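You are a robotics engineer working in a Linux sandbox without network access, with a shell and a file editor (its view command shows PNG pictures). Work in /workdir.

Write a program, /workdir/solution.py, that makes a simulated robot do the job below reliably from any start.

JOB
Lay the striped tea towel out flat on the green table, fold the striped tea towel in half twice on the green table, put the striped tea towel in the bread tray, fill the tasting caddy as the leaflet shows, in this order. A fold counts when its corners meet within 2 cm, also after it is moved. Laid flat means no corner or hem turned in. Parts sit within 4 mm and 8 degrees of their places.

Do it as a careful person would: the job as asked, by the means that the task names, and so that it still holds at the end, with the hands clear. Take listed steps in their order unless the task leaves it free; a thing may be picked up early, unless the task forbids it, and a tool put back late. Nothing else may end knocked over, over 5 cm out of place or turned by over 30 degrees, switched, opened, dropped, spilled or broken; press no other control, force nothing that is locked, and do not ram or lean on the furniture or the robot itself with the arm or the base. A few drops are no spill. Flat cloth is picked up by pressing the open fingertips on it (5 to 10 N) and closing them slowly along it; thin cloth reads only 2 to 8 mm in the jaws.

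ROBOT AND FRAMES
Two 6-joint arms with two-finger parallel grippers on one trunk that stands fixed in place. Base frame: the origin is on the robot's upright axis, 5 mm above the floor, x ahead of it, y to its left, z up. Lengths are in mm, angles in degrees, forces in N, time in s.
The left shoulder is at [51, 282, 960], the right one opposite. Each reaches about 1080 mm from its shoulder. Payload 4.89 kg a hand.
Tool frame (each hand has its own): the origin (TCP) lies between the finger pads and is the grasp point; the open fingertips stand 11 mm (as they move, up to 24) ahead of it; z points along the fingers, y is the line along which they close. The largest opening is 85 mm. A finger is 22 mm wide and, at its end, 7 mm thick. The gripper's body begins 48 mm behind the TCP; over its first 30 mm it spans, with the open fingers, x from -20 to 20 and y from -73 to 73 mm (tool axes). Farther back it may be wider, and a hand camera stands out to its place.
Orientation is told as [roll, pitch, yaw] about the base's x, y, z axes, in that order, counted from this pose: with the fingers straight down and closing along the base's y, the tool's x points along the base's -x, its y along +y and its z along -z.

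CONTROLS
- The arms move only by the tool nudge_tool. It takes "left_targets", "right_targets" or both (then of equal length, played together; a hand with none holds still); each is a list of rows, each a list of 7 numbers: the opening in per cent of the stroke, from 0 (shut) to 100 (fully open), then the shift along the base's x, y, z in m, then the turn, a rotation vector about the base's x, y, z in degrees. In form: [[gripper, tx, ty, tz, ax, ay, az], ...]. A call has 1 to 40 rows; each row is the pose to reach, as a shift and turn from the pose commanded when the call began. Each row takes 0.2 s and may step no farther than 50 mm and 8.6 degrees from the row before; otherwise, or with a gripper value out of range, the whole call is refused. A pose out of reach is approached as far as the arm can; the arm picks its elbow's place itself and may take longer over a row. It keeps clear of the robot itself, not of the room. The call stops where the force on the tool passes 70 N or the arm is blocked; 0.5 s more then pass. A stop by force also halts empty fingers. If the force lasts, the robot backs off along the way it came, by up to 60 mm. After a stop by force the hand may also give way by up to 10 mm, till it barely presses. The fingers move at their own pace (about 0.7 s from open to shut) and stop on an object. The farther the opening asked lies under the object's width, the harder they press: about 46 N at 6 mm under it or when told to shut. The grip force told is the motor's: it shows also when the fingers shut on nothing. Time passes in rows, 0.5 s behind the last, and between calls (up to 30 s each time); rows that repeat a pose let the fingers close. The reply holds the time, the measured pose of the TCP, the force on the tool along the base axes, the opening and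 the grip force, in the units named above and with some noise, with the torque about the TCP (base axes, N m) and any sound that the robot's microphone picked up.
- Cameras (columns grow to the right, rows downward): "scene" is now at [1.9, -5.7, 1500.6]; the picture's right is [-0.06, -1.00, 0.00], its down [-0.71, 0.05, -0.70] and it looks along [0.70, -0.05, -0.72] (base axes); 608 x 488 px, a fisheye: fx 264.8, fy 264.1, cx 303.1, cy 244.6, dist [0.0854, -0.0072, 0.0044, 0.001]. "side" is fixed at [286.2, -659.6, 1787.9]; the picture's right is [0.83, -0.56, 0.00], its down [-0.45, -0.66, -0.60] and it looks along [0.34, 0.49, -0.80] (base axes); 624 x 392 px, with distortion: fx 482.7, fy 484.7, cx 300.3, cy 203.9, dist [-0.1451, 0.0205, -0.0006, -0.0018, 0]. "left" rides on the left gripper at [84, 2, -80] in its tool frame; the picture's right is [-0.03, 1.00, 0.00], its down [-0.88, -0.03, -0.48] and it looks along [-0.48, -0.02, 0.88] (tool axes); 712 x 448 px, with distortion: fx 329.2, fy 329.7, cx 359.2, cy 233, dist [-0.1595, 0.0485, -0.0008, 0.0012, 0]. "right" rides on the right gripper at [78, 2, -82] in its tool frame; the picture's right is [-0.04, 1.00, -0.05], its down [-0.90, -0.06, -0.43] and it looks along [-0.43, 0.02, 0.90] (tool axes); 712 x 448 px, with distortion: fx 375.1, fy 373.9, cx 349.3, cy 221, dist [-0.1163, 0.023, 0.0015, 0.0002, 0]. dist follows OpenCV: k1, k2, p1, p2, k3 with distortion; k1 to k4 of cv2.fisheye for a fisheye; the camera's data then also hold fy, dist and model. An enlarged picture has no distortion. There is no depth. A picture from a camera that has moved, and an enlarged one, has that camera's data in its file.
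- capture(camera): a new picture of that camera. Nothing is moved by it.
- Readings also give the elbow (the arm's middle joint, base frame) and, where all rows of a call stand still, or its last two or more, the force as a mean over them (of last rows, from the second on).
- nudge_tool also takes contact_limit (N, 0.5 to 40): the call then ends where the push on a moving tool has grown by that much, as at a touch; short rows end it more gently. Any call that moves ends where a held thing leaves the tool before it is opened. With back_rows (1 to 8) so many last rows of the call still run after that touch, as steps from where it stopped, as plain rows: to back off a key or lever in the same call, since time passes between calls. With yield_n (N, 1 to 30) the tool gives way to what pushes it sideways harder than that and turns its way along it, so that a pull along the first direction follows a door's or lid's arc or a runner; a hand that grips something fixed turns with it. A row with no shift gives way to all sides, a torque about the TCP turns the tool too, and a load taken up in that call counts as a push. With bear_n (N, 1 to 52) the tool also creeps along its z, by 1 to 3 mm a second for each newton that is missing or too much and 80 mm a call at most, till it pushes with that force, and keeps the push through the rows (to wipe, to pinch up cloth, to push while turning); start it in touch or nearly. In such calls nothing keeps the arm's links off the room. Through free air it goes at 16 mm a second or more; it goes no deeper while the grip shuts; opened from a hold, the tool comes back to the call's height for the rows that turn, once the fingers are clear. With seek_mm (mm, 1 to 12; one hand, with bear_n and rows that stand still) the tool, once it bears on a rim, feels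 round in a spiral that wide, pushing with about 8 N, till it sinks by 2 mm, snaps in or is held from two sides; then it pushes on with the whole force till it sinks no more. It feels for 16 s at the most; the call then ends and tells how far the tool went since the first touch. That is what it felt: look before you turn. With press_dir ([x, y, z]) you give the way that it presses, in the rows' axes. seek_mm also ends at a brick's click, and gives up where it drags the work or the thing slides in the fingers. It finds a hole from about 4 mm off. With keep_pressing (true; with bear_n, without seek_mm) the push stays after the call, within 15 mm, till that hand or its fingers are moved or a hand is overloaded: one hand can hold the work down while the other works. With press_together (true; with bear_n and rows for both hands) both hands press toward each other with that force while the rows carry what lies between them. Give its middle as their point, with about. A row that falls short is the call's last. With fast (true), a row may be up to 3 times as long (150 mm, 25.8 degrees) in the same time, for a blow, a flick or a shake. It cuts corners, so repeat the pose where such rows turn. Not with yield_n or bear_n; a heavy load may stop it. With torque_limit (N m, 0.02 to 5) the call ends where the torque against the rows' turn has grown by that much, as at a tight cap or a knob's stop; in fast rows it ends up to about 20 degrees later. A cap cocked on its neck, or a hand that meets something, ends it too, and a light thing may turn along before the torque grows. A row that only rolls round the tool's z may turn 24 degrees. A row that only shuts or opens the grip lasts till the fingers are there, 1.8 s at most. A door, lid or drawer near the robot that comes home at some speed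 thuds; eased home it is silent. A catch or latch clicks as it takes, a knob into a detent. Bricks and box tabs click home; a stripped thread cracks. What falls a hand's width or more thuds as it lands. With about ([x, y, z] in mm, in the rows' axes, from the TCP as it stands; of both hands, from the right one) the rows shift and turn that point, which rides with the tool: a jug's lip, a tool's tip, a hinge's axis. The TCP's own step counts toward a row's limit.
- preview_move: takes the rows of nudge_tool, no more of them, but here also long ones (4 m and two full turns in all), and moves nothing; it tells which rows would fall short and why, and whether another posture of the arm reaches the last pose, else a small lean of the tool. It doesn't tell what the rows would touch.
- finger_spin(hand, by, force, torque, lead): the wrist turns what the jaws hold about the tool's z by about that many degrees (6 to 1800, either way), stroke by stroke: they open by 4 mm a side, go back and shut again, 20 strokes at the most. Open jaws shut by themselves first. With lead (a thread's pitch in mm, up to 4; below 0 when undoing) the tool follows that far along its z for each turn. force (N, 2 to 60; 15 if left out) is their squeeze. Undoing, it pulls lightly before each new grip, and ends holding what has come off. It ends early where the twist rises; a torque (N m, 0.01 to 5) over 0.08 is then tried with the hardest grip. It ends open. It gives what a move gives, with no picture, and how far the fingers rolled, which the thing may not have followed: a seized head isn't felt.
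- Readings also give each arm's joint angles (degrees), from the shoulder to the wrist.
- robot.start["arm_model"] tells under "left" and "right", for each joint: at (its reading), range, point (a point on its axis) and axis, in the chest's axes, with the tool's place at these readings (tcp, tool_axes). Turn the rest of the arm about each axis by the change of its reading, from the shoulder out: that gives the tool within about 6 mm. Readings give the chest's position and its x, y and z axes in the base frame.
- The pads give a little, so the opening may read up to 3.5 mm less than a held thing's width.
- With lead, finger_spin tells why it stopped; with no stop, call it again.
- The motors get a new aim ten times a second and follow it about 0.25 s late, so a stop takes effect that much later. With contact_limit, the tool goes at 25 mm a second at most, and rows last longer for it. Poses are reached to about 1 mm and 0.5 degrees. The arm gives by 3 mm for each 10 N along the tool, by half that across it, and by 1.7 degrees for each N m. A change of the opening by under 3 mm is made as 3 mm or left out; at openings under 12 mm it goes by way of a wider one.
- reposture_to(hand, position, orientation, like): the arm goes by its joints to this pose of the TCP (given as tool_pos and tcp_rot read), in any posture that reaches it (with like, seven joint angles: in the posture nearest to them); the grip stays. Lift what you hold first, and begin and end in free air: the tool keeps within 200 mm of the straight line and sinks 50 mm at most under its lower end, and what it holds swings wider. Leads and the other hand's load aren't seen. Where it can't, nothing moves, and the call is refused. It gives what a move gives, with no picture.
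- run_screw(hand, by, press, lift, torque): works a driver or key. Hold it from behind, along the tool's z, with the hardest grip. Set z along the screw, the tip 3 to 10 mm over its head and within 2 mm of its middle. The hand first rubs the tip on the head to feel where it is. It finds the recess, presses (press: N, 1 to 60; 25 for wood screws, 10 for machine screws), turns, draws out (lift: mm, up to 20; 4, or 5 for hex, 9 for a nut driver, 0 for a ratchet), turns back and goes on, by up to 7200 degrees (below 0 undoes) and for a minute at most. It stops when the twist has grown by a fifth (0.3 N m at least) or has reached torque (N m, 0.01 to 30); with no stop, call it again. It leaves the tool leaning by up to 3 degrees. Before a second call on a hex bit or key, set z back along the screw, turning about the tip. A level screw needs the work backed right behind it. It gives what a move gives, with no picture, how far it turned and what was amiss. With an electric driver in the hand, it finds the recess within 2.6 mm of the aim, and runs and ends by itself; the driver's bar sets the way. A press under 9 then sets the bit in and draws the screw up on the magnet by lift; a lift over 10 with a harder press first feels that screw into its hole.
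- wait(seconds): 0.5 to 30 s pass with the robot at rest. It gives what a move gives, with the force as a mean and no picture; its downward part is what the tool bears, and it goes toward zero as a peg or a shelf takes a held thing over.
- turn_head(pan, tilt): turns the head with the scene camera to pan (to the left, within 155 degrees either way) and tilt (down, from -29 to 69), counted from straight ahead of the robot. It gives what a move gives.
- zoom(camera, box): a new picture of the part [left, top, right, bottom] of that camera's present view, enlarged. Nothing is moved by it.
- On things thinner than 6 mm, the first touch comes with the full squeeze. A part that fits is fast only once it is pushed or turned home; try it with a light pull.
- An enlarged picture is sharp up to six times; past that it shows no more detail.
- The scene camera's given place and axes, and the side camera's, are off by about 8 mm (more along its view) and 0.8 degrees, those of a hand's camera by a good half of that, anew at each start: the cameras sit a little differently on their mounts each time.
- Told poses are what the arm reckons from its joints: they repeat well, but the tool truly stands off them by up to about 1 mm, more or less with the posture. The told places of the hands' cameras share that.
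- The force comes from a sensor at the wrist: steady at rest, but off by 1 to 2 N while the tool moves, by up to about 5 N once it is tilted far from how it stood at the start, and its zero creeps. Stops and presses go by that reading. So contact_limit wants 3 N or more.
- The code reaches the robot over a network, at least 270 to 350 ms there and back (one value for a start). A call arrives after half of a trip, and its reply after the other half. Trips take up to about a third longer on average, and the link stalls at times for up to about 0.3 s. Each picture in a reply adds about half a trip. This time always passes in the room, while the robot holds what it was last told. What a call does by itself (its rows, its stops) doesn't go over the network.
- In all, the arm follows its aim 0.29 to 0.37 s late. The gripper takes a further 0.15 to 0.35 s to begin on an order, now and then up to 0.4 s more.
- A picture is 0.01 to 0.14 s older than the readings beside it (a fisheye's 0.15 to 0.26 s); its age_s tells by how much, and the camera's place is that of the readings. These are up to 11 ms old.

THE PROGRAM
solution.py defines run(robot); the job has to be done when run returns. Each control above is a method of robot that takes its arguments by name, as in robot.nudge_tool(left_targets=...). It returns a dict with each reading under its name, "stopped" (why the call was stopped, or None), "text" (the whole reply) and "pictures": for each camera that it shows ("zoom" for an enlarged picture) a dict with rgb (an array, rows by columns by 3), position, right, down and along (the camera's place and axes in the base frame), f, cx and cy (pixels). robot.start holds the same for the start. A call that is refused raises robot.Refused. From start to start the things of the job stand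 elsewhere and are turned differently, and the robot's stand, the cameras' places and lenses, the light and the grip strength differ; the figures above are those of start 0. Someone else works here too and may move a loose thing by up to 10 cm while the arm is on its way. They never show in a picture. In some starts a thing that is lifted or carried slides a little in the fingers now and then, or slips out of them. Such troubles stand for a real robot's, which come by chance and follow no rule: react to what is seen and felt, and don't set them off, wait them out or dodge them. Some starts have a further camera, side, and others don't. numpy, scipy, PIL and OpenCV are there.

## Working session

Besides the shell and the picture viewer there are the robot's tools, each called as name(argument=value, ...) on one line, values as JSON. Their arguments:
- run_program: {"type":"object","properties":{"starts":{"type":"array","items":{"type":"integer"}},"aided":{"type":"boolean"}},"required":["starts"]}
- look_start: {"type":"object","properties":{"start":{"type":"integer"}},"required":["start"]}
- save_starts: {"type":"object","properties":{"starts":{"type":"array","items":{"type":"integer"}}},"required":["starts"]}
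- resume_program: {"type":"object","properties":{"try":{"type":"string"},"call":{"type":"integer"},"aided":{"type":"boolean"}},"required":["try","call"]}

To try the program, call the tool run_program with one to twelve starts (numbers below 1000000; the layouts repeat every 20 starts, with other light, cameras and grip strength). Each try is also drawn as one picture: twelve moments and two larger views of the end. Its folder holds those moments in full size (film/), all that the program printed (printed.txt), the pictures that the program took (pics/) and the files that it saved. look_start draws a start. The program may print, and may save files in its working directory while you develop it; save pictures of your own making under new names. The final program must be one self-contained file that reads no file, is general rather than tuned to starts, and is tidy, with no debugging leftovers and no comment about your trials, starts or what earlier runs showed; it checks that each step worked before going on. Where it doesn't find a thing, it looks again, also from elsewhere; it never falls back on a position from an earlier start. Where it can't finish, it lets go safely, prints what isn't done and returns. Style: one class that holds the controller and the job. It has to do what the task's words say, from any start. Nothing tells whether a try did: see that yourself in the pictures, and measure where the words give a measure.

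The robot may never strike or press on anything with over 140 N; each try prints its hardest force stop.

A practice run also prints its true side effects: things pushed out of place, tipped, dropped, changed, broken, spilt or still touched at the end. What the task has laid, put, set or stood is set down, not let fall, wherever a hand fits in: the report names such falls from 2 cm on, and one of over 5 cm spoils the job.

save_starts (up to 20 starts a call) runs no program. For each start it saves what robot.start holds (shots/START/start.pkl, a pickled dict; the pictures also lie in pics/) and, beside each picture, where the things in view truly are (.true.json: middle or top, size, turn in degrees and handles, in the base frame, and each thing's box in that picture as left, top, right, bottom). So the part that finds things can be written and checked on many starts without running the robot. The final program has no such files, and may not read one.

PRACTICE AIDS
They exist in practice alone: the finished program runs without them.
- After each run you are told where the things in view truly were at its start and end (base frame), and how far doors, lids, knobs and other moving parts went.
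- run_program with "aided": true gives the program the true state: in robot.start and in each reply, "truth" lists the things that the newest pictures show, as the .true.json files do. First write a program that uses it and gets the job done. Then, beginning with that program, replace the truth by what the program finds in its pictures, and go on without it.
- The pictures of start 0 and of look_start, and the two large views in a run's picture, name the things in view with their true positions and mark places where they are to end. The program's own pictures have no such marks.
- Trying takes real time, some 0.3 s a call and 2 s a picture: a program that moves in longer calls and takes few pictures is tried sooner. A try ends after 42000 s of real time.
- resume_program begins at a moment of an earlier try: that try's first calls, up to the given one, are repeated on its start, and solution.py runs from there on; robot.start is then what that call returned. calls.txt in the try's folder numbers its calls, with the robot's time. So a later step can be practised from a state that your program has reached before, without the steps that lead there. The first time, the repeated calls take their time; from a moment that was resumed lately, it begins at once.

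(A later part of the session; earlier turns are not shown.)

```bash
cd /workdir && cat src/m_motion.py src/q_cloth.py
```

```text
class TeaTable:
    """The controller of both arms and the job."""

    def __init__(self, robot):
        self.robot = robot
        self.state = dict(robot.start)
        self.aim = {hand: self.pose(hand) for hand in HANDS}
        self.opening = {hand: min(self.gap(hand), 85.0) for hand in HANDS}
        self.arm = {hand: self.measure_arm(hand) for hand in HANDS}
        self.mount = {camera: np.zeros(6) for camera in (*HANDS, "scene")}
        self.cells = grid((400, -800), (1350, 850), CELL)
        self.top = np.ones(self.cells.shape[:2], bool)
        self.floor = 750.0
        self.scale = 1.0
        self.parts = []
        self.edge = self.ahead = self.breadth = self.leaflet = None
        self.tray = self.caddy = self.bed = self.bed_depth = None
        self.tray_leeway = 38.0
        self.done = 0
        self.twist = dict.fromkeys(HANDS, 0.0)

    # ------------------------------------------------------------ arms

    def pose(self, hand):
        axes = Rotation.from_euler("xyz", self.state[hand + "_tcp_rot"], degrees=True).as_matrix()
        return np.array(self.state[hand + "_tool_pos"], float), axes @ FINGERS_DOWN

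    def gap(self, hand):
        return float(self.state[hand + "_finger_gap"])

    def force(self, hand):
        return np.array(self.state[hand + "_wrist_force"], float)

    def measure_arm(self, hand):
        """The arm's link lengths and the place of its camera."""
        model = self.robot.start["arm_model"][hand]
        point, axis = np.array(model["point"]), np.array(model["axis"])
        upper, lower = (np.linalg.norm(np.cross(point[a] - point[b], axis[1])) for a, b in ((1, 3), (3, 4)))
        position, axes = self.pose(hand)
        camera = self.robot.start["pictures"][hand]
        return {"base": point[0] + self.state["chest position"], "upper": upper, "lower": lower,
                "offset": (point[5] - point[0]) @ axis[1],
                "wrist": abs((point[6] - point[5]) @ axis[5]),
                "tool": abs((point[5] - model["tcp"]) @ axis[6]),
                "camera": (np.array(camera["position"]) - 14 * np.array(camera["along"]) - position) @ axes}

    def play(self, rows, **options):
        """Send rows of (position, axes, opening) for one or both hands; tell whether they ran to the end."""
        count = len(next(iter(rows.values())))
        for first in range(0, max(count - 1, 1), 39):
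            batch = {hand: rows[hand][first:first + 40] for hand in rows}
            targets = {hand + "_targets": [[float(np.clip(opening / 0.85, 0, 100)),
                                            *((position - self.aim[hand][0]) / 1000).tolist(),
                                            *turn_between(self.aim[hand][1], axes).tolist()]
                                           for position, axes, opening in batch[hand]] for hand in batch}
            self.state.update(self.robot.nudge_tool(**targets, **options))
            short = False
            for hand in batch:
                position, axes, self.opening[hand] = batch[hand][-1]
                reached, reached_axes = self.pose(hand)
                off = max(dist(position, reached) / 2.5, np.linalg.norm(turn_between(axes, reached_axes)) / 1.5)
                short |= off > 2 and "bear_n" not in options
                share = 1.0 if off > 1 or self.state["stopped"] else 0.3
                self.aim[hand] = (position + share * (reached - position),
                                  turn(share * turn_between(axes, reached_axes)) @ axes)
            if short or self.state["stopped"]:
                return False
        return True

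    def move(self, paths, speed=220.0, settle=0, **options):
        """Lead hands together through equally many (position, axes, opening) waypoints; None keeps a value."""
        rows = {hand: [] for hand in paths}
        last = {hand: (*self.aim[hand], self.opening[hand]) for hand in paths}
        for waypoints in zip(*paths.values()):
            goal = {hand: tuple(old if new is None else new for old, new in zip(last[hand], waypoint))
                    for hand, waypoint in zip(paths, waypoints)}
            spin = {hand: turn_between(last[hand][1], goal[hand][1]) for hand in paths}
            count = int(max(max(dist(goal[hand][0], last[hand][0]) / (0.2 * speed),
                                np.linalg.norm(spin[hand]) / 7.5) for hand in paths)) + 1
            for hand in paths:
                shift = goal[hand][0] - last[hand][0]
                rows[hand] += [(last[hand][0] + shift * k / count, turn(spin[hand] * k / count) @ last[hand][1],
                                goal[hand][2]) for k in range(1, count + 1)]
            last = goal
        return self.play({hand: rows[hand] + rows[hand][-1:] * settle for hand in rows}, **options)

    def wrist_joints(self, hand, position, axes):
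        """The three wrist joints' places at a tool pose, from the tool inward."""
        arm = self.arm[hand]
        last = position - arm["tool"] * axes[:, 2]
        out = (last - arm["base"])[:2]
        swing = np.degrees(np.arcsin(np.clip(arm["offset"] / np.linalg.norm(out), -1, 1)))
        normal = at(across(heading(bearing(out) - swing)), 0.0)
        middle = last - arm["wrist"] * unit(np.cross(axes[:, 2], normal))
        return last, middle, middle - arm["offset"] * normal

    def slack(self, hand, position, axes):
        """How much farther the arm could stretch at a tool pose."""
        arm = self.arm[hand]
        return arm["upper"] + arm["lower"] - dist(self.wrist_joints(hand, position, axes)[2], arm["base"])

    def outward(self, hand, place):
        """The bearing of a place from the arm's base."""
        return bearing(place[:2] - self.arm[hand]["base"][:2])

    def balls(self, hand, position, axes, opening):
        """Hand, wrist and the end of the forearm at a tool pose, as balls (x, y, z, radius)."""
        arm = self.arm[hand]
        tool = np.vstack([finger_balls(opening), [*arm["camera"], 27],
                          [(0, 0, -z, r) for z, r in ((75, 36), (115, 55), (160, 42), (200, 42), (248, 48))]])
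        last, middle, first = self.wrist_joints(hand, position, axes)
        span = min(dist(first, arm["base"]), arm["upper"] + arm["lower"])
        inward = unit(arm["base"] - first)
        cosine = (span ** 2 + arm["lower"] ** 2 - arm["upper"] ** 2) / (2 * span * arm["lower"])
        forearm = cosine * inward + np.sqrt(max(1 - cosine ** 2, 0)) * unit(UP - inward[2] * inward)
        wrist = [(last + middle) / 2, middle, (middle + first) / 2, *(first + k * forearm for k in (0, 70, 140, 210))]
        return np.vstack([np.c_[position + tool[:, :3] @ axes.T, tool[:, 3]], np.c_[wrist, np.full(len(wrist), 50.0)]])

    def fingertips(self, place, height, axes, opening):
        """The waypoint that has the fingertips' lowest edge at this height over a place on the table."""
        overhang = 11 * abs(axes[2, 0]) + (opening / 2 + 7) * abs(axes[2, 1])
        return at(place, self.floor + height + overhang) - tip_reach(opening) * axes[:, 2], axes, opening

    def travel(self, goals, height=130.0, **options):
        """Bring hands to waypoints by way of a height over the table, turning each wrist within its range."""
        paths = {}
        spins = {hand: self.wrist_yaw(hand, *goal[:2]) - self.wrist_yaw(hand, *self.aim[hand])
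                 for hand, goal in goals.items()}
        shares = np.linspace(0, 1, 3 + int(max(map(abs, spins.values())) / 23))
        for hand, (position, axes, opening) in goals.items():
            start, start_axes = self.aim[hand]
            lifted, over = (at(p, max(p[2], self.floor + height)) for p in (start, position))
            tilt = turn_between(start_axes, turn(-spins[hand] * UP) @ axes)
            paths[hand] = []
            for share in shares:
                between = turn(share * spins[hand] * UP) @ turn(share * tilt) @ start_axes
                point = lifted + share * (over - lifted)
                while self.slack(hand, point, between) < 6:
                    point = point + 4 * unit(self.arm[hand]["base"] - point) * [1, 1, 0.2]
                paths[hand].append((point, between, opening if share else None))
            paths[hand].append((position, None, None))
        return self.move(paths, **options) and self.arrived(goals)

    def arrived(self, goals):
        return all(dist(self.pose(hand)[0], goal[0]) < 4 for hand, goal in goals.items())

    def rest(self, hand):
        """A waypoint out of the way of the other arm and of the head's view."""
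        return self.arm[hand]["base"] + [420, SIDE[hand] * 110, 110], attitude(), 85.0

    def look(self, camera, around=None):
        """A new view with the table's shade; with base-frame points given, one that is enlarged on them."""
        view = self.tinted(self.unmasked(camera, self.robot.capture(camera=camera)["pictures"][camera]))
        if around is None:
            return view
        pixels = np.clip(project(view, around), 0, view["rgb"].shape[1::-1])
        box = np.r_[np.floor(pixels.min(axis=0)), np.ceil(pixels.max(axis=0))].astype(int)
        if min(box[2:] - box[:2]) < 20:
            return view
        return self.tinted(self.unmasked(camera, self.robot.zoom(camera=camera, box=box.tolist())["pictures"]["zoom"]))

    def unmasked(self, camera, picture, stance=None):
        """The view of a picture, without the parts that the camera's own fingers and the other arm hide."""
        view = make_view(picture, self.mount[camera])
        if camera in HANDS:
            stance = stance or self.stance()
            position, axes, opening = stance[camera]
            view["hidden"] = np.zeros(view["rgb"].shape[:2], np.uint8)
            half, tip = opening / 2, tip_reach(opening)
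            finger = [(14, half - 3, tip + 3), (14, half + 12, tip + 3), (15, half - 3, tip - 40), (16, half + 24, tip - 40)]
            links = finger[2:] + [(22, 5, -50), (22, 76, -50), (20, half + 35, tip - 48)]
            bodies = [np.array([(a * x, side * y, z) for x, y, z in shape for a in (1, -1)]) @ axes.T + position
                      for shape, side in itertools.product((finger, links), (1, -1))]
            sphere = np.vstack([np.roll(at(ring(16), 0.0), k, axis=1) for k in range(3)])
            bodies += [ball[:3] + 1.15 * ball[3] * sphere for ball in self.balls(OTHER[camera], *stance[OTHER[camera]])]
            for pixels in (project(view, body) for body in bodies):
                if (pixels[:, 0] > -1e3).sum() > 2:
                    cv2.fillConvexPoly(view["hidden"], cv2.convexHull(pixels[pixels[:, 0] > -1e3].astype(np.int32)), 1)
        return view

    def wrist_yaw(self, hand, position, axes):
        """The tool's yaw, counted without a jump over the range of the arm's last joint."""
        straight = self.straight(hand, position, axes)
        return straight + wrap(bearing([axes[1, 1] - axes[0, 0], -axes[1, 0] - axes[0, 1]]) - straight)

    def straight(self, hand, position, axes):
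        """The yaw at which the arm's last joint is in the middle of its range."""
        return self.outward(hand, self.wrist_joints(hand, position, axes)[2])

    def stance(self):
        """Both hands' poses and openings."""
        return {hand: (*self.pose(hand), self.gap(hand)) for hand in HANDS}

    # ------------------------------------------------------------ handling cloth
    # A "hold" is the fingertips' x, y and height over the table, the yaw, and the lean as a plane vector.

    def waypoint(self, hold, opening):
        return self.fingertips(hold[:2], hold[2], attitude(hold[3], np.hypot(*hold[4:]), bearing(hold[4:])), opening)

    def hold(self, hand):
        """The hold that a hand has now."""
        position, axes = self.aim[hand]
        tip = position + tip_reach(self.opening[hand]) * axes[:, 2]
        height = position[2] - self.fingertips(tip, 0.0, axes, self.opening[hand])[0][2]
        lean = np.degrees(np.arccos(min(-axes[2, 2], 1.0))) * unit(axes[:2, 2])
        return np.array([*tip[:2], height, self.wrist_yaw(hand, position, axes), *lean])

    def ease(self, holds, before, ground):
        """Lean the hands, near to what the holds wish, so that they reach and keep off each other and the things."""
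        def leant(leans):
            return {hand: np.r_[holds[hand][:4], lean] for hand, lean in zip(holds, leans.reshape(-1, 2))}

        def faults(leans):
            poses = {hand: (*self.aim[hand], self.opening[hand]) for hand in HANDS}
            poses.update({hand: self.waypoint(hold, self.opening[hand]) for hand, hold in leant(leans).items()})
            balls = {hand: self.balls(hand, *poses[hand]) for hand in HANDS}
            short = [22 - ball_gap(*balls.values())]
            for hand in holds:
                bulk = balls[hand][balls[hand][:, 3] > 20]
                short += [2 * (14 - self.slack(hand, *poses[hand][:2])),
                          10 - (bulk[:, 2] - bulk[:, 3] - self.floor - ground[self.cell_of(bulk)]).min()]
            return np.r_[np.maximum(short, 0), 0.15 * (leans - wish), 0.15 * (leans - start)]

        wish, start = (np.concatenate([source[hand][4:] for hand in holds]) for source in (holds, before))
        return leant(optimize.least_squares(faults, start + 0.1, xtol=1e-3, ftol=1e-3, max_nfev=25).x)

    def lead(self, tracks, **options):
        """Lead the fingertips through equally many holds, over what is in their way; tell whether they got there."""
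        ground = cv2.dilate(self.relief(self.parts), disc(30 / CELL))
        ground[self.on_table(self.cells)[..., 0] < -45] = -500
        lowest = 1.25 * cv2.dilate(self.relief(self.parts), disc(18 / CELL))
        last = eased = {hand: self.hold(hand) for hand in tracks}
        paths = {hand: [] for hand in tracks}
        for holds in zip(*tracks.values()):
            change = {hand: np.asarray(hold) - last[hand] for hand, hold in zip(tracks, holds)}
            count = 1 + int(max(max(np.linalg.norm(c[:3]) / 80, abs(c[3]) / 15) for c in change.values()))
            for left in range(count, 0, -1):
                clear = {}
                for hand in tracks:
                    step = change[hand] / count
                    last = {**last, hand: last[hand] + step}
                    near = last[hand][:2] + np.linspace(-1, left > 1, 17)[:, None] * step[:2]
                    clear[hand] = np.r_[last[hand][:2], max(last[hand][2], *lowest[self.cell_of(near)]), last[hand][3:]]
                eased = self.ease(clear, eased, ground)
                for hand in tracks:
                    paths[hand].append(self.waypoint(eased[hand], self.opening[hand]))
        return self.move(paths, **options) and self.arrived({hand: path[-1] for hand, path in paths.items()})

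    def pinch_choices(self, hand, place, yaw, strict, room):
        """The holds in which a hand can pinch at a place, as (cost, hold, balls), the best first."""
        choices = []
        for spin, lean in itertools.product(range(-180, 180, 15), (0, 12, -12, 22, -22, 30, -30, -38)):
            pose = self.fingertips(place, 2.0, attitude(yaw + spin, lean, yaw + spin), PINCH)
            turned = self.wrist_yaw(hand, *pose[:2])
            if self.slack(hand, pose[0] + 50 * UP, pose[1]) > 8 and abs(turned - self.straight(hand, *pose[:2])) < 155:
                balls = self.balls(hand, *pose)
                free = self.clearance(room, balls)
                if free > 2:
                    cost = strict * abs(wrap(spin, 180)) + 0.05 * abs(spin) + 0.7 * abs(lean) + 3 * max(12 - free, 0)
                    choices.append((cost, np.array([*place, 0.0, turned, *lean * heading(turned)]), balls))
        return sorted(choices, key=lambda choice: choice[0])

    def plan_pinch(self, spots, hands=HANDS, strict=0.3):
        """Hands and holds, in the order of one or two (place, yaw) spots, for pinching there; or None."""
        room, plans = self.room_map(self.relief(self.parts)), []
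        for order in itertools.permutations(hands, len(spots)):
            crossed = -sum(SIDE[hand] * self.on_table(place)[1] for hand, (place, _) in zip(order, spots))
            if crossed > 60 and len(spots) > 1:
                continue
            choices = [self.pinch_choices(hand, *spot, strict, room) for hand, spot in zip(order, spots)]
            if len(spots) == 1:
                other = OTHER[order[0]]
                pose = (*self.aim[other], 0.0) if self.has_cloth(other) else self.rest(other)
                choices.append([(0.0, None, self.balls(other, *pose))])
            for pick in sorted(itertools.product(*choices), key=lambda p: p[0][0] + p[1][0]):
                if ball_gap(pick[0][2], pick[1][2]) > 16:
                    plans.append((pick[0][0] + pick[1][0] + 0.2 * crossed,
                                  {hand: choice[1] for hand, choice in zip(order, pick)}))
                    break
        return min(plans, key=lambda plan: plan[0], default=(0, None))[1]

    def has_cloth(self, hand):
        return self.opening[hand] == 0 and self.gap(hand) > 0.45

    def pinch(self, holds, opening=PINCH, press=10):
        """From above, press the open fingertips on the cloth and close them slowly; tell whether all have hold of it."""
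        paths = {hand: [self.waypoint(raised(hold, height), opening) for height in (50, 13)]
                 for hand, hold in holds.items()}
        self.move(paths, speed=120)
        if not self.arrived({hand: path[-1] for hand, path in paths.items()}):
            return False
        openings = [opening] * 7 + [*np.arange(opening, 14, -7.5), 0.0, 0.0]
        self.play({hand: [(*self.aim[hand], width) for width in openings] for hand in holds},
                  bear_n=press, press_dir=[0, 0, -1])
        return all(self.has_cloth(hand) for hand in holds)

    def let_go(self, hands, opening=PINCH):
        """Open the fingers and draw them out of the cloth."""
        holds = {hand: self.hold(hand) for hand in hands}
        self.move({hand: [self.waypoint(hold, opening)] for hand, hold in holds.items()}, settle=2)
        self.lead({hand: [hold + [*-share * hold[4:], height, 0, 0, 0] for share, height in ((0.8, 14), (1, 90))]
                   for hand, hold in holds.items()}, speed=80)

    def hover(self, holds):
        """Bring open hands over their holds; a hand with nothing to do rests."""
        goals = {hand: self.rest(hand) for hand in HANDS if not self.has_cloth(hand)}
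        for hand, hold in holds.items():
            goals[hand] = self.waypoint(hold + [-10, 35 * SIDE[hand], 125, 0, 0, 0], PINCH)
        self.travel(goals, settle=1)

    def holders(self):
        return [hand for hand in HANDS if self.has_cloth(hand)]

    def take_overhang(self, lefts):
        """Grip cloth that stands over the table's near edge by its faces, which leaves no crease."""
        def lower_tip(hand, depth, height, opening):
            axes = attitude(self.ahead - SIDE[hand] * 90, EDGE_LEAN, self.ahead)
            upward = axes[:, 1] * np.sign(axes[2, 1])
            tip = at(self.spot(depth, lefts[hand]), self.floor + height)
            return tip + opening / 2 * upward - tip_reach(opening) * axes[:, 2], axes, opening

        def through(*stages, **options):
            return self.move({hand: [lower_tip(hand, *stage) for stage in stages] for hand in lefts}, **options)

        if not self.travel({hand: lower_tip(hand, -45, 40, 76.0) for hand in lefts}):
            return False
        through((-45, -36, 76.0), (-16, -36, 76.0), speed=120)
        through((-4, -36, 76.0), speed=25, contact_limit=4)
        through((-4, 4, 76.0), speed=60)
        through(*[(-3, 9, opening) for opening in (66.0, 56.0, 46.0, 36.0, 26.0, 16.0, 0.0)], settle=2)
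        return all(self.has_cloth(hand) for hand in lefts)

    def carry_line(self, holds, *stages, **options):
        """Lead hands as one through stages of (middle, height, turn from the holds, lean); tell whether all hold on."""
        middle = np.mean([hold[:2] for hold in holds.values()], axis=0)
        self.lead({hand: [np.array([*placed(hold[:2] - middle, place, spin), height, hold[3] + spin, *lean])
                          for place, height, spin, lean in stages] for hand, hold in holds.items()}, **options)
        return len(self.holders()) == len(holds)

    def rub(self, strokes):
        """Press both hands' shut fingers on the cloth and draw it along their (start, end) strokes."""
        holds = {hand: np.array([*start, 13, self.hold(hand)[3], 0, 0]) for hand, (start, _) in strokes.items()}
        self.move({hand: [(None, None, 0.0)] for hand in HANDS})
        if self.lead({hand: [raised(hold, 50), hold] for hand, hold in holds.items()}, speed=180):
            count = np.clip(max(dist(*stroke) for stroke in strokes.values()) / 8, 5, 32)
            self.play({hand: [(self.aim[hand][0] + at(share * (end - start), 0), self.aim[hand][1], 0.0)
                              for share in [0] * 5 + [*np.linspace(0, 1, int(count)), 1]]
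                       for hand, (start, end) in strokes.items()}, bear_n=10, press_dir=[0, 0, -1])
        self.move({hand: [(self.aim[hand][0] + 40 * UP, None, None), (self.aim[hand][0] + 60 * UP, None, 14.0)]
                   for hand in HANDS}, speed=120)

    def slide(self, middle, direction, goal, spin):
        """Press the left hand's open fingertips, in a line along a direction, on the towel and slide and turn it."""
        outward = self.outward("left", middle)
        yaw = wrap(direction + 90 + spin / 2 - outward, 180) + outward - spin / 2
        if self.swing("left", self.fingertips(middle, 22, attitude(yaw), 85.0)):
            position, axes = self.aim["left"]
            count = np.clip(2 + max(abs(spin) / 6, dist(middle, goal) / 10), 3, 32)
            self.play({"left": [(position + at(share * (goal - middle), 0), turn(share * spin * UP) @ axes, 85.0)
                                for share in [0] * 7 + [*np.linspace(0, 1, int(count)), 1]]},
                      bear_n=8, press_dir=[0, 0, -1])
        self.move({"left": [(self.aim["left"][0] + 60 * UP, None, None)]}, speed=120)
```

```bash
cd /workdir && cat src/r_towel.py
```

```text
    # ------------------------------------------------------------ making room

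    def lane(self):
        """How far to the left the caddy ends, and the tray begins and ends."""
        left = self.on_table(self.cells)[..., 1]
        return left[self.under_caddy()].max(), left[self.covers(*self.tray)].min(), left[self.covers(*self.tray)].max()

    def plan_bed(self):
        """Choose the strip of table between tray and caddy on which the towel is to lie: its middle and depth."""
        caddy, tray, _ = self.lane()
        self.bed = max((tray + caddy) / 2, min(tray - TOWEL_WIDTH / 2 - 30, caddy + TOWEL_WIDTH / 2 + 90))
        depth, left = np.moveaxis(self.on_table(self.cells), -1, 0)
        strip = (abs(left - self.bed) < TOWEL_WIDTH / 2 + 10) & (depth > 100)
        self.bed_depth = depth[strip & ((self.leaflet > 0) | ~self.top)].min()

    def shift_tray(self):
        """Where the bed is too narrow, draw the tray a little to the left by its rim; tell whether that was done."""
        caddy, tray, end = self.lane()
        shift = min(TOWEL_WIDTH + 80 - (tray - caddy), self.breadth / 2 + 5 - end, self.tray_leeway)
        if shift < 10:
            return False
        middle, angle, *sides = self.tray
        way, axes = heading(self.ahead + 90), attitude(self.ahead)
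        rim = middle + way / np.max(2 * abs(placed(way, 0.0, -angle)) / sides)
        self.swing("left", self.fingertips(rim - 55 * way, 130, axes, 0.0), settle=1)
        if not self.things_moved([self.look("left")]):
            self.tray_leeway -= shift
            if self.move({"left": [self.fingertips(rim - 55 * way, height, axes, 0.0) for height in (45, 16)]}):
                self.move({"left": [self.fingertips(rim + (shift - back) * way, 16, axes, 0.0) for back in (24, 24, 34)]},
                          speed=50)
        return True

    def clear_bed(self, towel):
        """Set aside the parts that stand where the towel is to be spread; tell whether there were any."""
        heap = np.zeros(self.top.shape)
        heap[self.cell_of(cloth_points(towel, 12))] = 45
        left = self.on_table(self.cells)[..., 1]
        usable = (shrink(self.top, 36 / CELL) & (left < self.bed)
                  & (np.linalg.norm(self.cells - self.arm["right"]["base"][:2], axis=-1) < 900))
        moved = False
        for part in sorted(self.parts, key=lambda p: abs(self.on_table(p["place"])[1] - self.bed)):
            aside = abs(left - self.bed) - TOWEL_WIDTH / 2 - (95 if part["kind"] == "pot" else 70)
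            room = self.room_map(np.maximum(self.relief([p for p in self.parts if p is not part]), heap))[0]
            merit = np.where(usable & (room > 34), np.minimum(room, 48) - 0.01 * room + np.minimum(aside, 15), -1e3)
            goal = np.unravel_index(merit.argmax(), merit.shape)
            now = aside[self.cell_of(part["place"])]
            if now < 0 and merit[goal] > -500 and aside[goal] > now + 14:
                moved = True
                if not self.carry_part(part, self.cells[goal], extra=heap):
                    break
        return moved

    def make_room(self):
        """Move aside what leaves the towel too little room, and look at the things again after that."""
        for _ in range(6):
            self.plan_bed()
            if not (self.shift_tray() or self.clear_bed(self.read_towel(self.bed_views()))):
                return
            self.see_things()

    # ------------------------------------------------------------ seeing the towel

    def bed_views(self, depth=210.0, hands=HANDS):
        """Look down on the bed from its sides."""
        middle = self.spot(depth, self.bed)
        self.travel({hand: (*self.vantage(hand, middle, self.ahead - SIDE[hand] * 90, 390, 0, 26)[:2], 14.0)
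                     for hand in hands}, settle=2)
        return [self.look(hand) for hand in hands]

    def read_towel(self, views):
        """The towel as 1 mm maps of its cloth, its stripes and their parallax, and the tips of its outline."""
        low = self.spot(240, self.bed) - 330
        points = grid(low, low + 660)
        bare, covered = self.bare_cells(views, points, NAP)
        free = (self.top & ~grow(self.relief(self.parts) > 0, 1))[self.cell_of(points)]
        images, seen = zip(*(sample(view, at(points, self.floor + NAP)) for view in views))
        reds = [is_red(shades(image) - view["table"]) for image, view in zip(images, views)]
        red = np.average(reds, axis=0, weights=np.array(seen) + 1e-3)
        pieces = blobs(grow(shrink(covered & ~bare & free, 3), 3), 3000)
        mask = max(pieces, key=lambda piece: red[piece].sum(), default=red < 0)
        mask = ndimage.binary_fill_holes(mask | stripe_hull(mask, red > 0.6, self.on_table(points)[..., 0]))
        red = (red * mask).astype(np.float32)
        return {"low": low, "mask": mask, "red": red, "parallax": (reds[0] ^ reds[-1]) & mask, "views": views,
                "tips": read_tips(mask, red, low) if pieces else []}

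    def see_towel(self, depth=210.0):
        """Look at the towel with both hands, and make room again if things have been moved."""
        views = self.bed_views(depth)
        if self.things_moved(views):
            self.see_things()
            self.make_room()
            views = self.bed_views(depth)
        for elsewhere in (100.0, 320.0, None):
            towel = self.read_towel(views)
            if towel["red"].sum() > 1000:
                return towel
            if elsewhere is None:
                raise Trouble("the towel was not found")
            views = self.bed_views(elsewhere)

    def corners_of(self, towel):
        """The corners of the towel's outline: near left, near right, far right, far left."""
        corners = towel["low"] + quadrangle(towel["mask"])
        return np.array(sorted(corners, key=lambda p: (bearing(p - corners.mean(axis=0)) - self.ahead - 90) % 360))

    # ------------------------------------------------------------ laying the towel flat

    def plan_tip(self, hand, tip):
        """The holds for pinching inside a tip, with a ridge along its short hem and the camera on the outer side."""
        easy = self.ahead - SIDE[hand] * 60
        return self.plan_pinch([(tip["spot"], easy + wrap(tip["short"] - easy, 180))], [hand])

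    def take_tip(self, hand, tip):
        """Pinch inside a tip after a close look at it; tell whether the hand holds it."""
        for opening in (PINCH, PINCH + 10, PINCH + 20):
            first = self.plan_tip(hand, tip)
            if not first:
                return False
            self.hover(first)
            near = [t for t in self.read_towel([self.look(hand)])["tips"] if dist(t["spot"], tip["spot"]) < 40]
            tip = max(near, key=lambda t: t["likeness"] - dist(t["point"], tip["point"]) / 100, default=None)
            holds = tip and self.plan_tip(hand, tip)
            if not holds:
                return False
            if abs(holds[hand][3] - first[hand][3]) > 25:
                self.hover(holds)
            if self.pinch(holds, opening):
                self.twist[hand] = wrap(holds[hand][3] - tip["short"])
                return True
        return False

    def abreast(self, hand, depth, height, span, lean=0.0):
        """The hold of one of two hands that are side by side over the bed, turned to suit its corner."""
        straight = self.outward(hand, self.spot(200, self.bed + SIDE[hand] * 120)) + SIDE[hand] * 10
        yaw = straight + np.clip(wrap(self.ahead - SIDE[hand] * 90 + self.twist[hand] - straight), -150, 150)
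        return np.array([*self.spot(depth, self.bed + SIDE[hand] * span / 2), height, yaw, *lean * heading(self.ahead)])

    def draw(self, *stages, **options):
        """Lead the hands that hold the cloth through stages, as abreast takes them; tell whether they kept it."""
        hands = self.holders()
        if hands:
            self.lead({hand: [self.abreast(hand, *stage) for stage in stages] for hand in hands}, **options)
        return bool(hands) and self.holders() == hands

    def lift_abreast(self):
        """Lift the towel with both hands, wherever they are, and bring them side by side."""
        tracks = {hand: [raised(self.hold(hand), max(120 - self.hold(hand)[2], 0))] for hand in HANDS}
        middle, line = (tracks["left"][0] + tracks["right"][0])[:2] / 2, (tracks["left"][0] - tracks["right"][0])[:2]
        for share, hand in itertools.product(np.linspace(0.25, 1, 4), HANDS):
            span = np.linalg.norm(line) - 0.3 * share * max(np.linalg.norm(line) - 150, 0)
            hold = tracks[hand][0] + share * (self.abreast(hand, 70, HIGH, span) - tracks[hand][0])
            hold[:2] = (middle + share * (self.spot(70, self.bed) - middle)
                        + SIDE[hand] * span / 2 * heading(bearing(line) + share * wrap(self.ahead + 90 - bearing(line))))
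            tracks[hand].append(hold)
        self.lead(tracks, speed=180, settle=2)

    def stretch(self):
        """Draw the hands apart until the cloth is taut, though not along a whole diagonal; tell their distance."""
        if len(self.holders()) < 2 or not self.draw((70, HIGH, WIDEST), speed=15, contact_limit=3.5):
            return 0.0
        span = dist(*(self.hold(hand)[:2] for hand in HANDS)) - 8
        self.debug("taut", span, self.twist)
        return span

    def pull_over_edge(self, span, depth):
        """Let the towel hang before the table and draw it on over the edge, which smooths it, up to a depth."""
        narrow = min(span, 250)
        return (self.draw((70, HIGH, span), (-70, HIGH, span), (-60, 150, span), speed=160)
                and self.draw((30, 110, min(span, 330)), (150, 90, min(span, 280)), (depth, 60, narrow),
                              (depth, 20, narrow), speed=120))

    def trail(self, hand):
        """Let the towel hang from one hand and draw it toward the robot, so that its lowest corner trails."""
        self.travel({OTHER[hand]: self.rest(OTHER[hand])})
        self.lead({hand: [raised(self.hold(hand), max(200 - self.hold(hand)[2], 0))]}, speed=150)
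        far = min(self.bed_depth - 90, 350)
        return (self.draw((150, 500, 0), (far, 480, 0, 35), speed=160, settle=4)
                and self.draw((120, 260, 0), (0, 90, 80), (-100, 60, 180), speed=120))

    def fetch_corner(self, keeper, beside):
        """Let the free hand pinch the corner beside the keeper's, or else the farthest; tell how far off that is."""
        held = self.hold(keeper)[:2]
        tips = self.read_towel(self.bed_views(130.0 if beside else 220.0, [OTHER[keeper]]))["tips"]

        def merit(tip):
            if not beside:
                return tip["likeness"] + dist(held, tip["point"]) / 150
            return (tip["likeness"] + 0.4 * unit(held - tip["point"]) @ heading(tip["short"])
                    - abs(dist(held, tip["point"]) - 220) / 300)

        trailing = [tip for tip in tips if (held - tip["point"]) @ heading(self.ahead + 180 * (not beside)) > 110]
        for tip in sorted(trailing, key=merit, reverse=True)[:2]:
            if self.take_tip(OTHER[keeper], tip):
                return dist(held, tip["point"])
        return 0.0

    def put_down(self):
        """Lower whatever cloth is held onto the bed and let it go."""
        hands = self.holders()
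        if any(self.hold(hand)[2] > 30 or self.on_table(self.hold(hand))[0] < 0 for hand in hands):
            if len(hands) == 1:
                self.travel({OTHER[hands[0]]: self.rest(OTHER[hands[0]])})
            span = min(dist(*(self.hold(hand)[:2] for hand in HANDS)), 200) * (len(hands) - 1)
            self.draw((80, HIGH, span), (300, 20, span), speed=150)
        if hands:
            self.let_go(hands)

    def unfurl(self, towel):
        """Work from any tip to the corners of a short hem, and lay the towel down with the other one in front.

        Hung from one hand, the towel's lowest point is a corner. Spread between this and its far end,
        the corner beside it hangs free.
        """
        for tip in sorted(towel["tips"], key=lambda t: t["angle"] / 400 - t["likeness"])[:4]:
            keeper = "left" if self.on_table(tip["spot"])[1] > self.bed else "right"
            keeper = keeper if self.plan_tip(keeper, tip) else OTHER[keeper]
            if self.take_tip(keeper, tip):
                break
        span = 0.0
        for _ in range(8):
            beside = len(self.holders()) == 2 and self.pull_over_edge(span, 320)
            if not self.holders():
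                return
            if beside:
                self.let_go([OTHER[keeper]])
            else:
                keeper, = self.holders()
                if not self.trail(keeper):
                    return
            reach = self.fetch_corner(keeper, beside)
            if not reach:
                break
            self.lift_abreast()
            span = self.stretch() if beside or reach > 0.92 * TOWEL_LENGTH else 0.0
            if beside and abs(span - (TOWEL_WIDTH - 2 * INSET)) < 50:
                if self.pull_over_edge(span, min(self.bed_depth - 45, TOWEL_LENGTH - 25)):
                    break
            elif len(self.holders()) == 2 and span < (0.75 if beside else 0.93) * WIDEST:
                self.draw((70, 500, 170), speed=150)
                self.move({keeper: [(None, None, 60.0)]}, settle=2)
            keeper = OTHER[keeper]
        self.put_down()

    def lay_out(self, left, right):
        """Slide the near hem's corners over the table's edge, take it by its faces and lay the towel like a carpet."""
        along, width = unit(left - right), max(dist(left, right), TOWEL_WIDTH - 10)
        self.rub({hand: (corner - 65 * across(along) - SIDE[hand] * INSET * along,
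                         self.spot(65 - OVERHANG, self.bed + SIDE[hand] * (width / 2 - INSET)))
                  for hand, corner in zip(HANDS, (left, right))})
        self.debug("over")
        span, far = width - 64, min(self.bed_depth - 25, 450)
        self.twist = dict.fromkeys(HANDS, 0.0)
        if (self.take_overhang({hand: self.bed + SIDE[hand] * span / 2 for hand in HANDS})
                and self.draw((70, 70, span, 45), (230, 290, span, 35), (far, 425, span, 60), speed=130, settle=5)
                and self.debug("hang") is None
                and self.draw((far, 385, span, 60), (far - 55, 345, span, 55), (far - 230, 175, span, 45),
                              (far - 375, 42, span, 48), (far - 418, 5, span, 48), speed=110)):
            self.let_go(HANDS, 18.0)
        self.put_down()

    def haul_in(self, towel):
        """Slide the towel farther onto the table while it hangs over the edge; tell how it lies then."""
        for _ in range(3):
            depth = self.on_table(cloth_points(towel))[:, 0]
            shift = min(15 - depth.min(), self.bed_depth + 5 - depth.max())
            inside = cloth_points(towel, 50) if shrink(towel["mask"], 50).any() else cloth_points(towel, 10)
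            if depth.min() > 3 or shift < 8:
                break
            wish = self.spot(min(depth.max() - 90, 280), self.on_table(inside.mean(axis=0))[1])
            place = inside[np.linalg.norm(inside - wish, axis=1).argmin()]
            self.slide(place, self.ahead + 90, place + shift * heading(self.ahead), 0.0)
            towel = self.see_towel()
        return towel

    def square(self, towel):
        """Tug the spread towel along its shorter diagonal until it is smooth and square; tell how it lies then."""
        for attempt in range(4):
            corners = self.corners_of(towel)
            off = skew(corners)
            if attempt and abs(off) < 0.8:
                break
            left, right = corners[[3, 1] if off < 0 else [0, 2]]
            way, stretch = unit(left - right), min((5 if attempt else 12) + 4 * abs(off), 32)
            self.rub({hand: (corner - 70 * SIDE[hand] * way, corner + (stretch / 2 - 70) * SIDE[hand] * way)
                      for hand, corner in zip(HANDS, (left, right))})
            towel = self.see_towel()
        return towel

    def is_spread(self, towel, leeway):
        """Whether the towel lies lengthways with all of its size and no corner or hem turned in."""
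        corners = self.corners_of(towel)
        lengths, widths = side_lengths(corners)
        missing = max(np.linalg.norm(cloth_points(towel) - corner, axis=1).min() for corner in corners)
        bump = cv2.blur(towel["parallax"].astype(np.float32), (15, 95)).max()
        self.debug("spread?", lengths, widths, skew(corners), missing, bump, self.on_table(corners).ravel())
        return (min(lengths) > (1 - 0.07 * leeway) * TOWEL_LENGTH and min(widths) > (1 - 0.08 * leeway) * TOWEL_WIDTH
                and missing < 20 * leeway and bump < 0.4 * leeway)

    def lay_flat(self):
        """Spread the towel on the bed and tell how it lies."""
        tries = 0
        for _ in range(12):
            towel = self.haul_in(self.see_towel())
            if self.is_spread(towel, 1.3):
                towel = self.haul_in(self.square(towel))
                if self.is_spread(towel, 1.0):
                    return towel
            hem = near_hem(towel, self.ahead)
            if hem and tries < 2:
                self.lay_out(*hem)
                tries += 1
            else:
                self.unfurl(towel)
                tries = 0
        raise Trouble("the towel does not lie flat")

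    def debug(self, *a):
        pass
```

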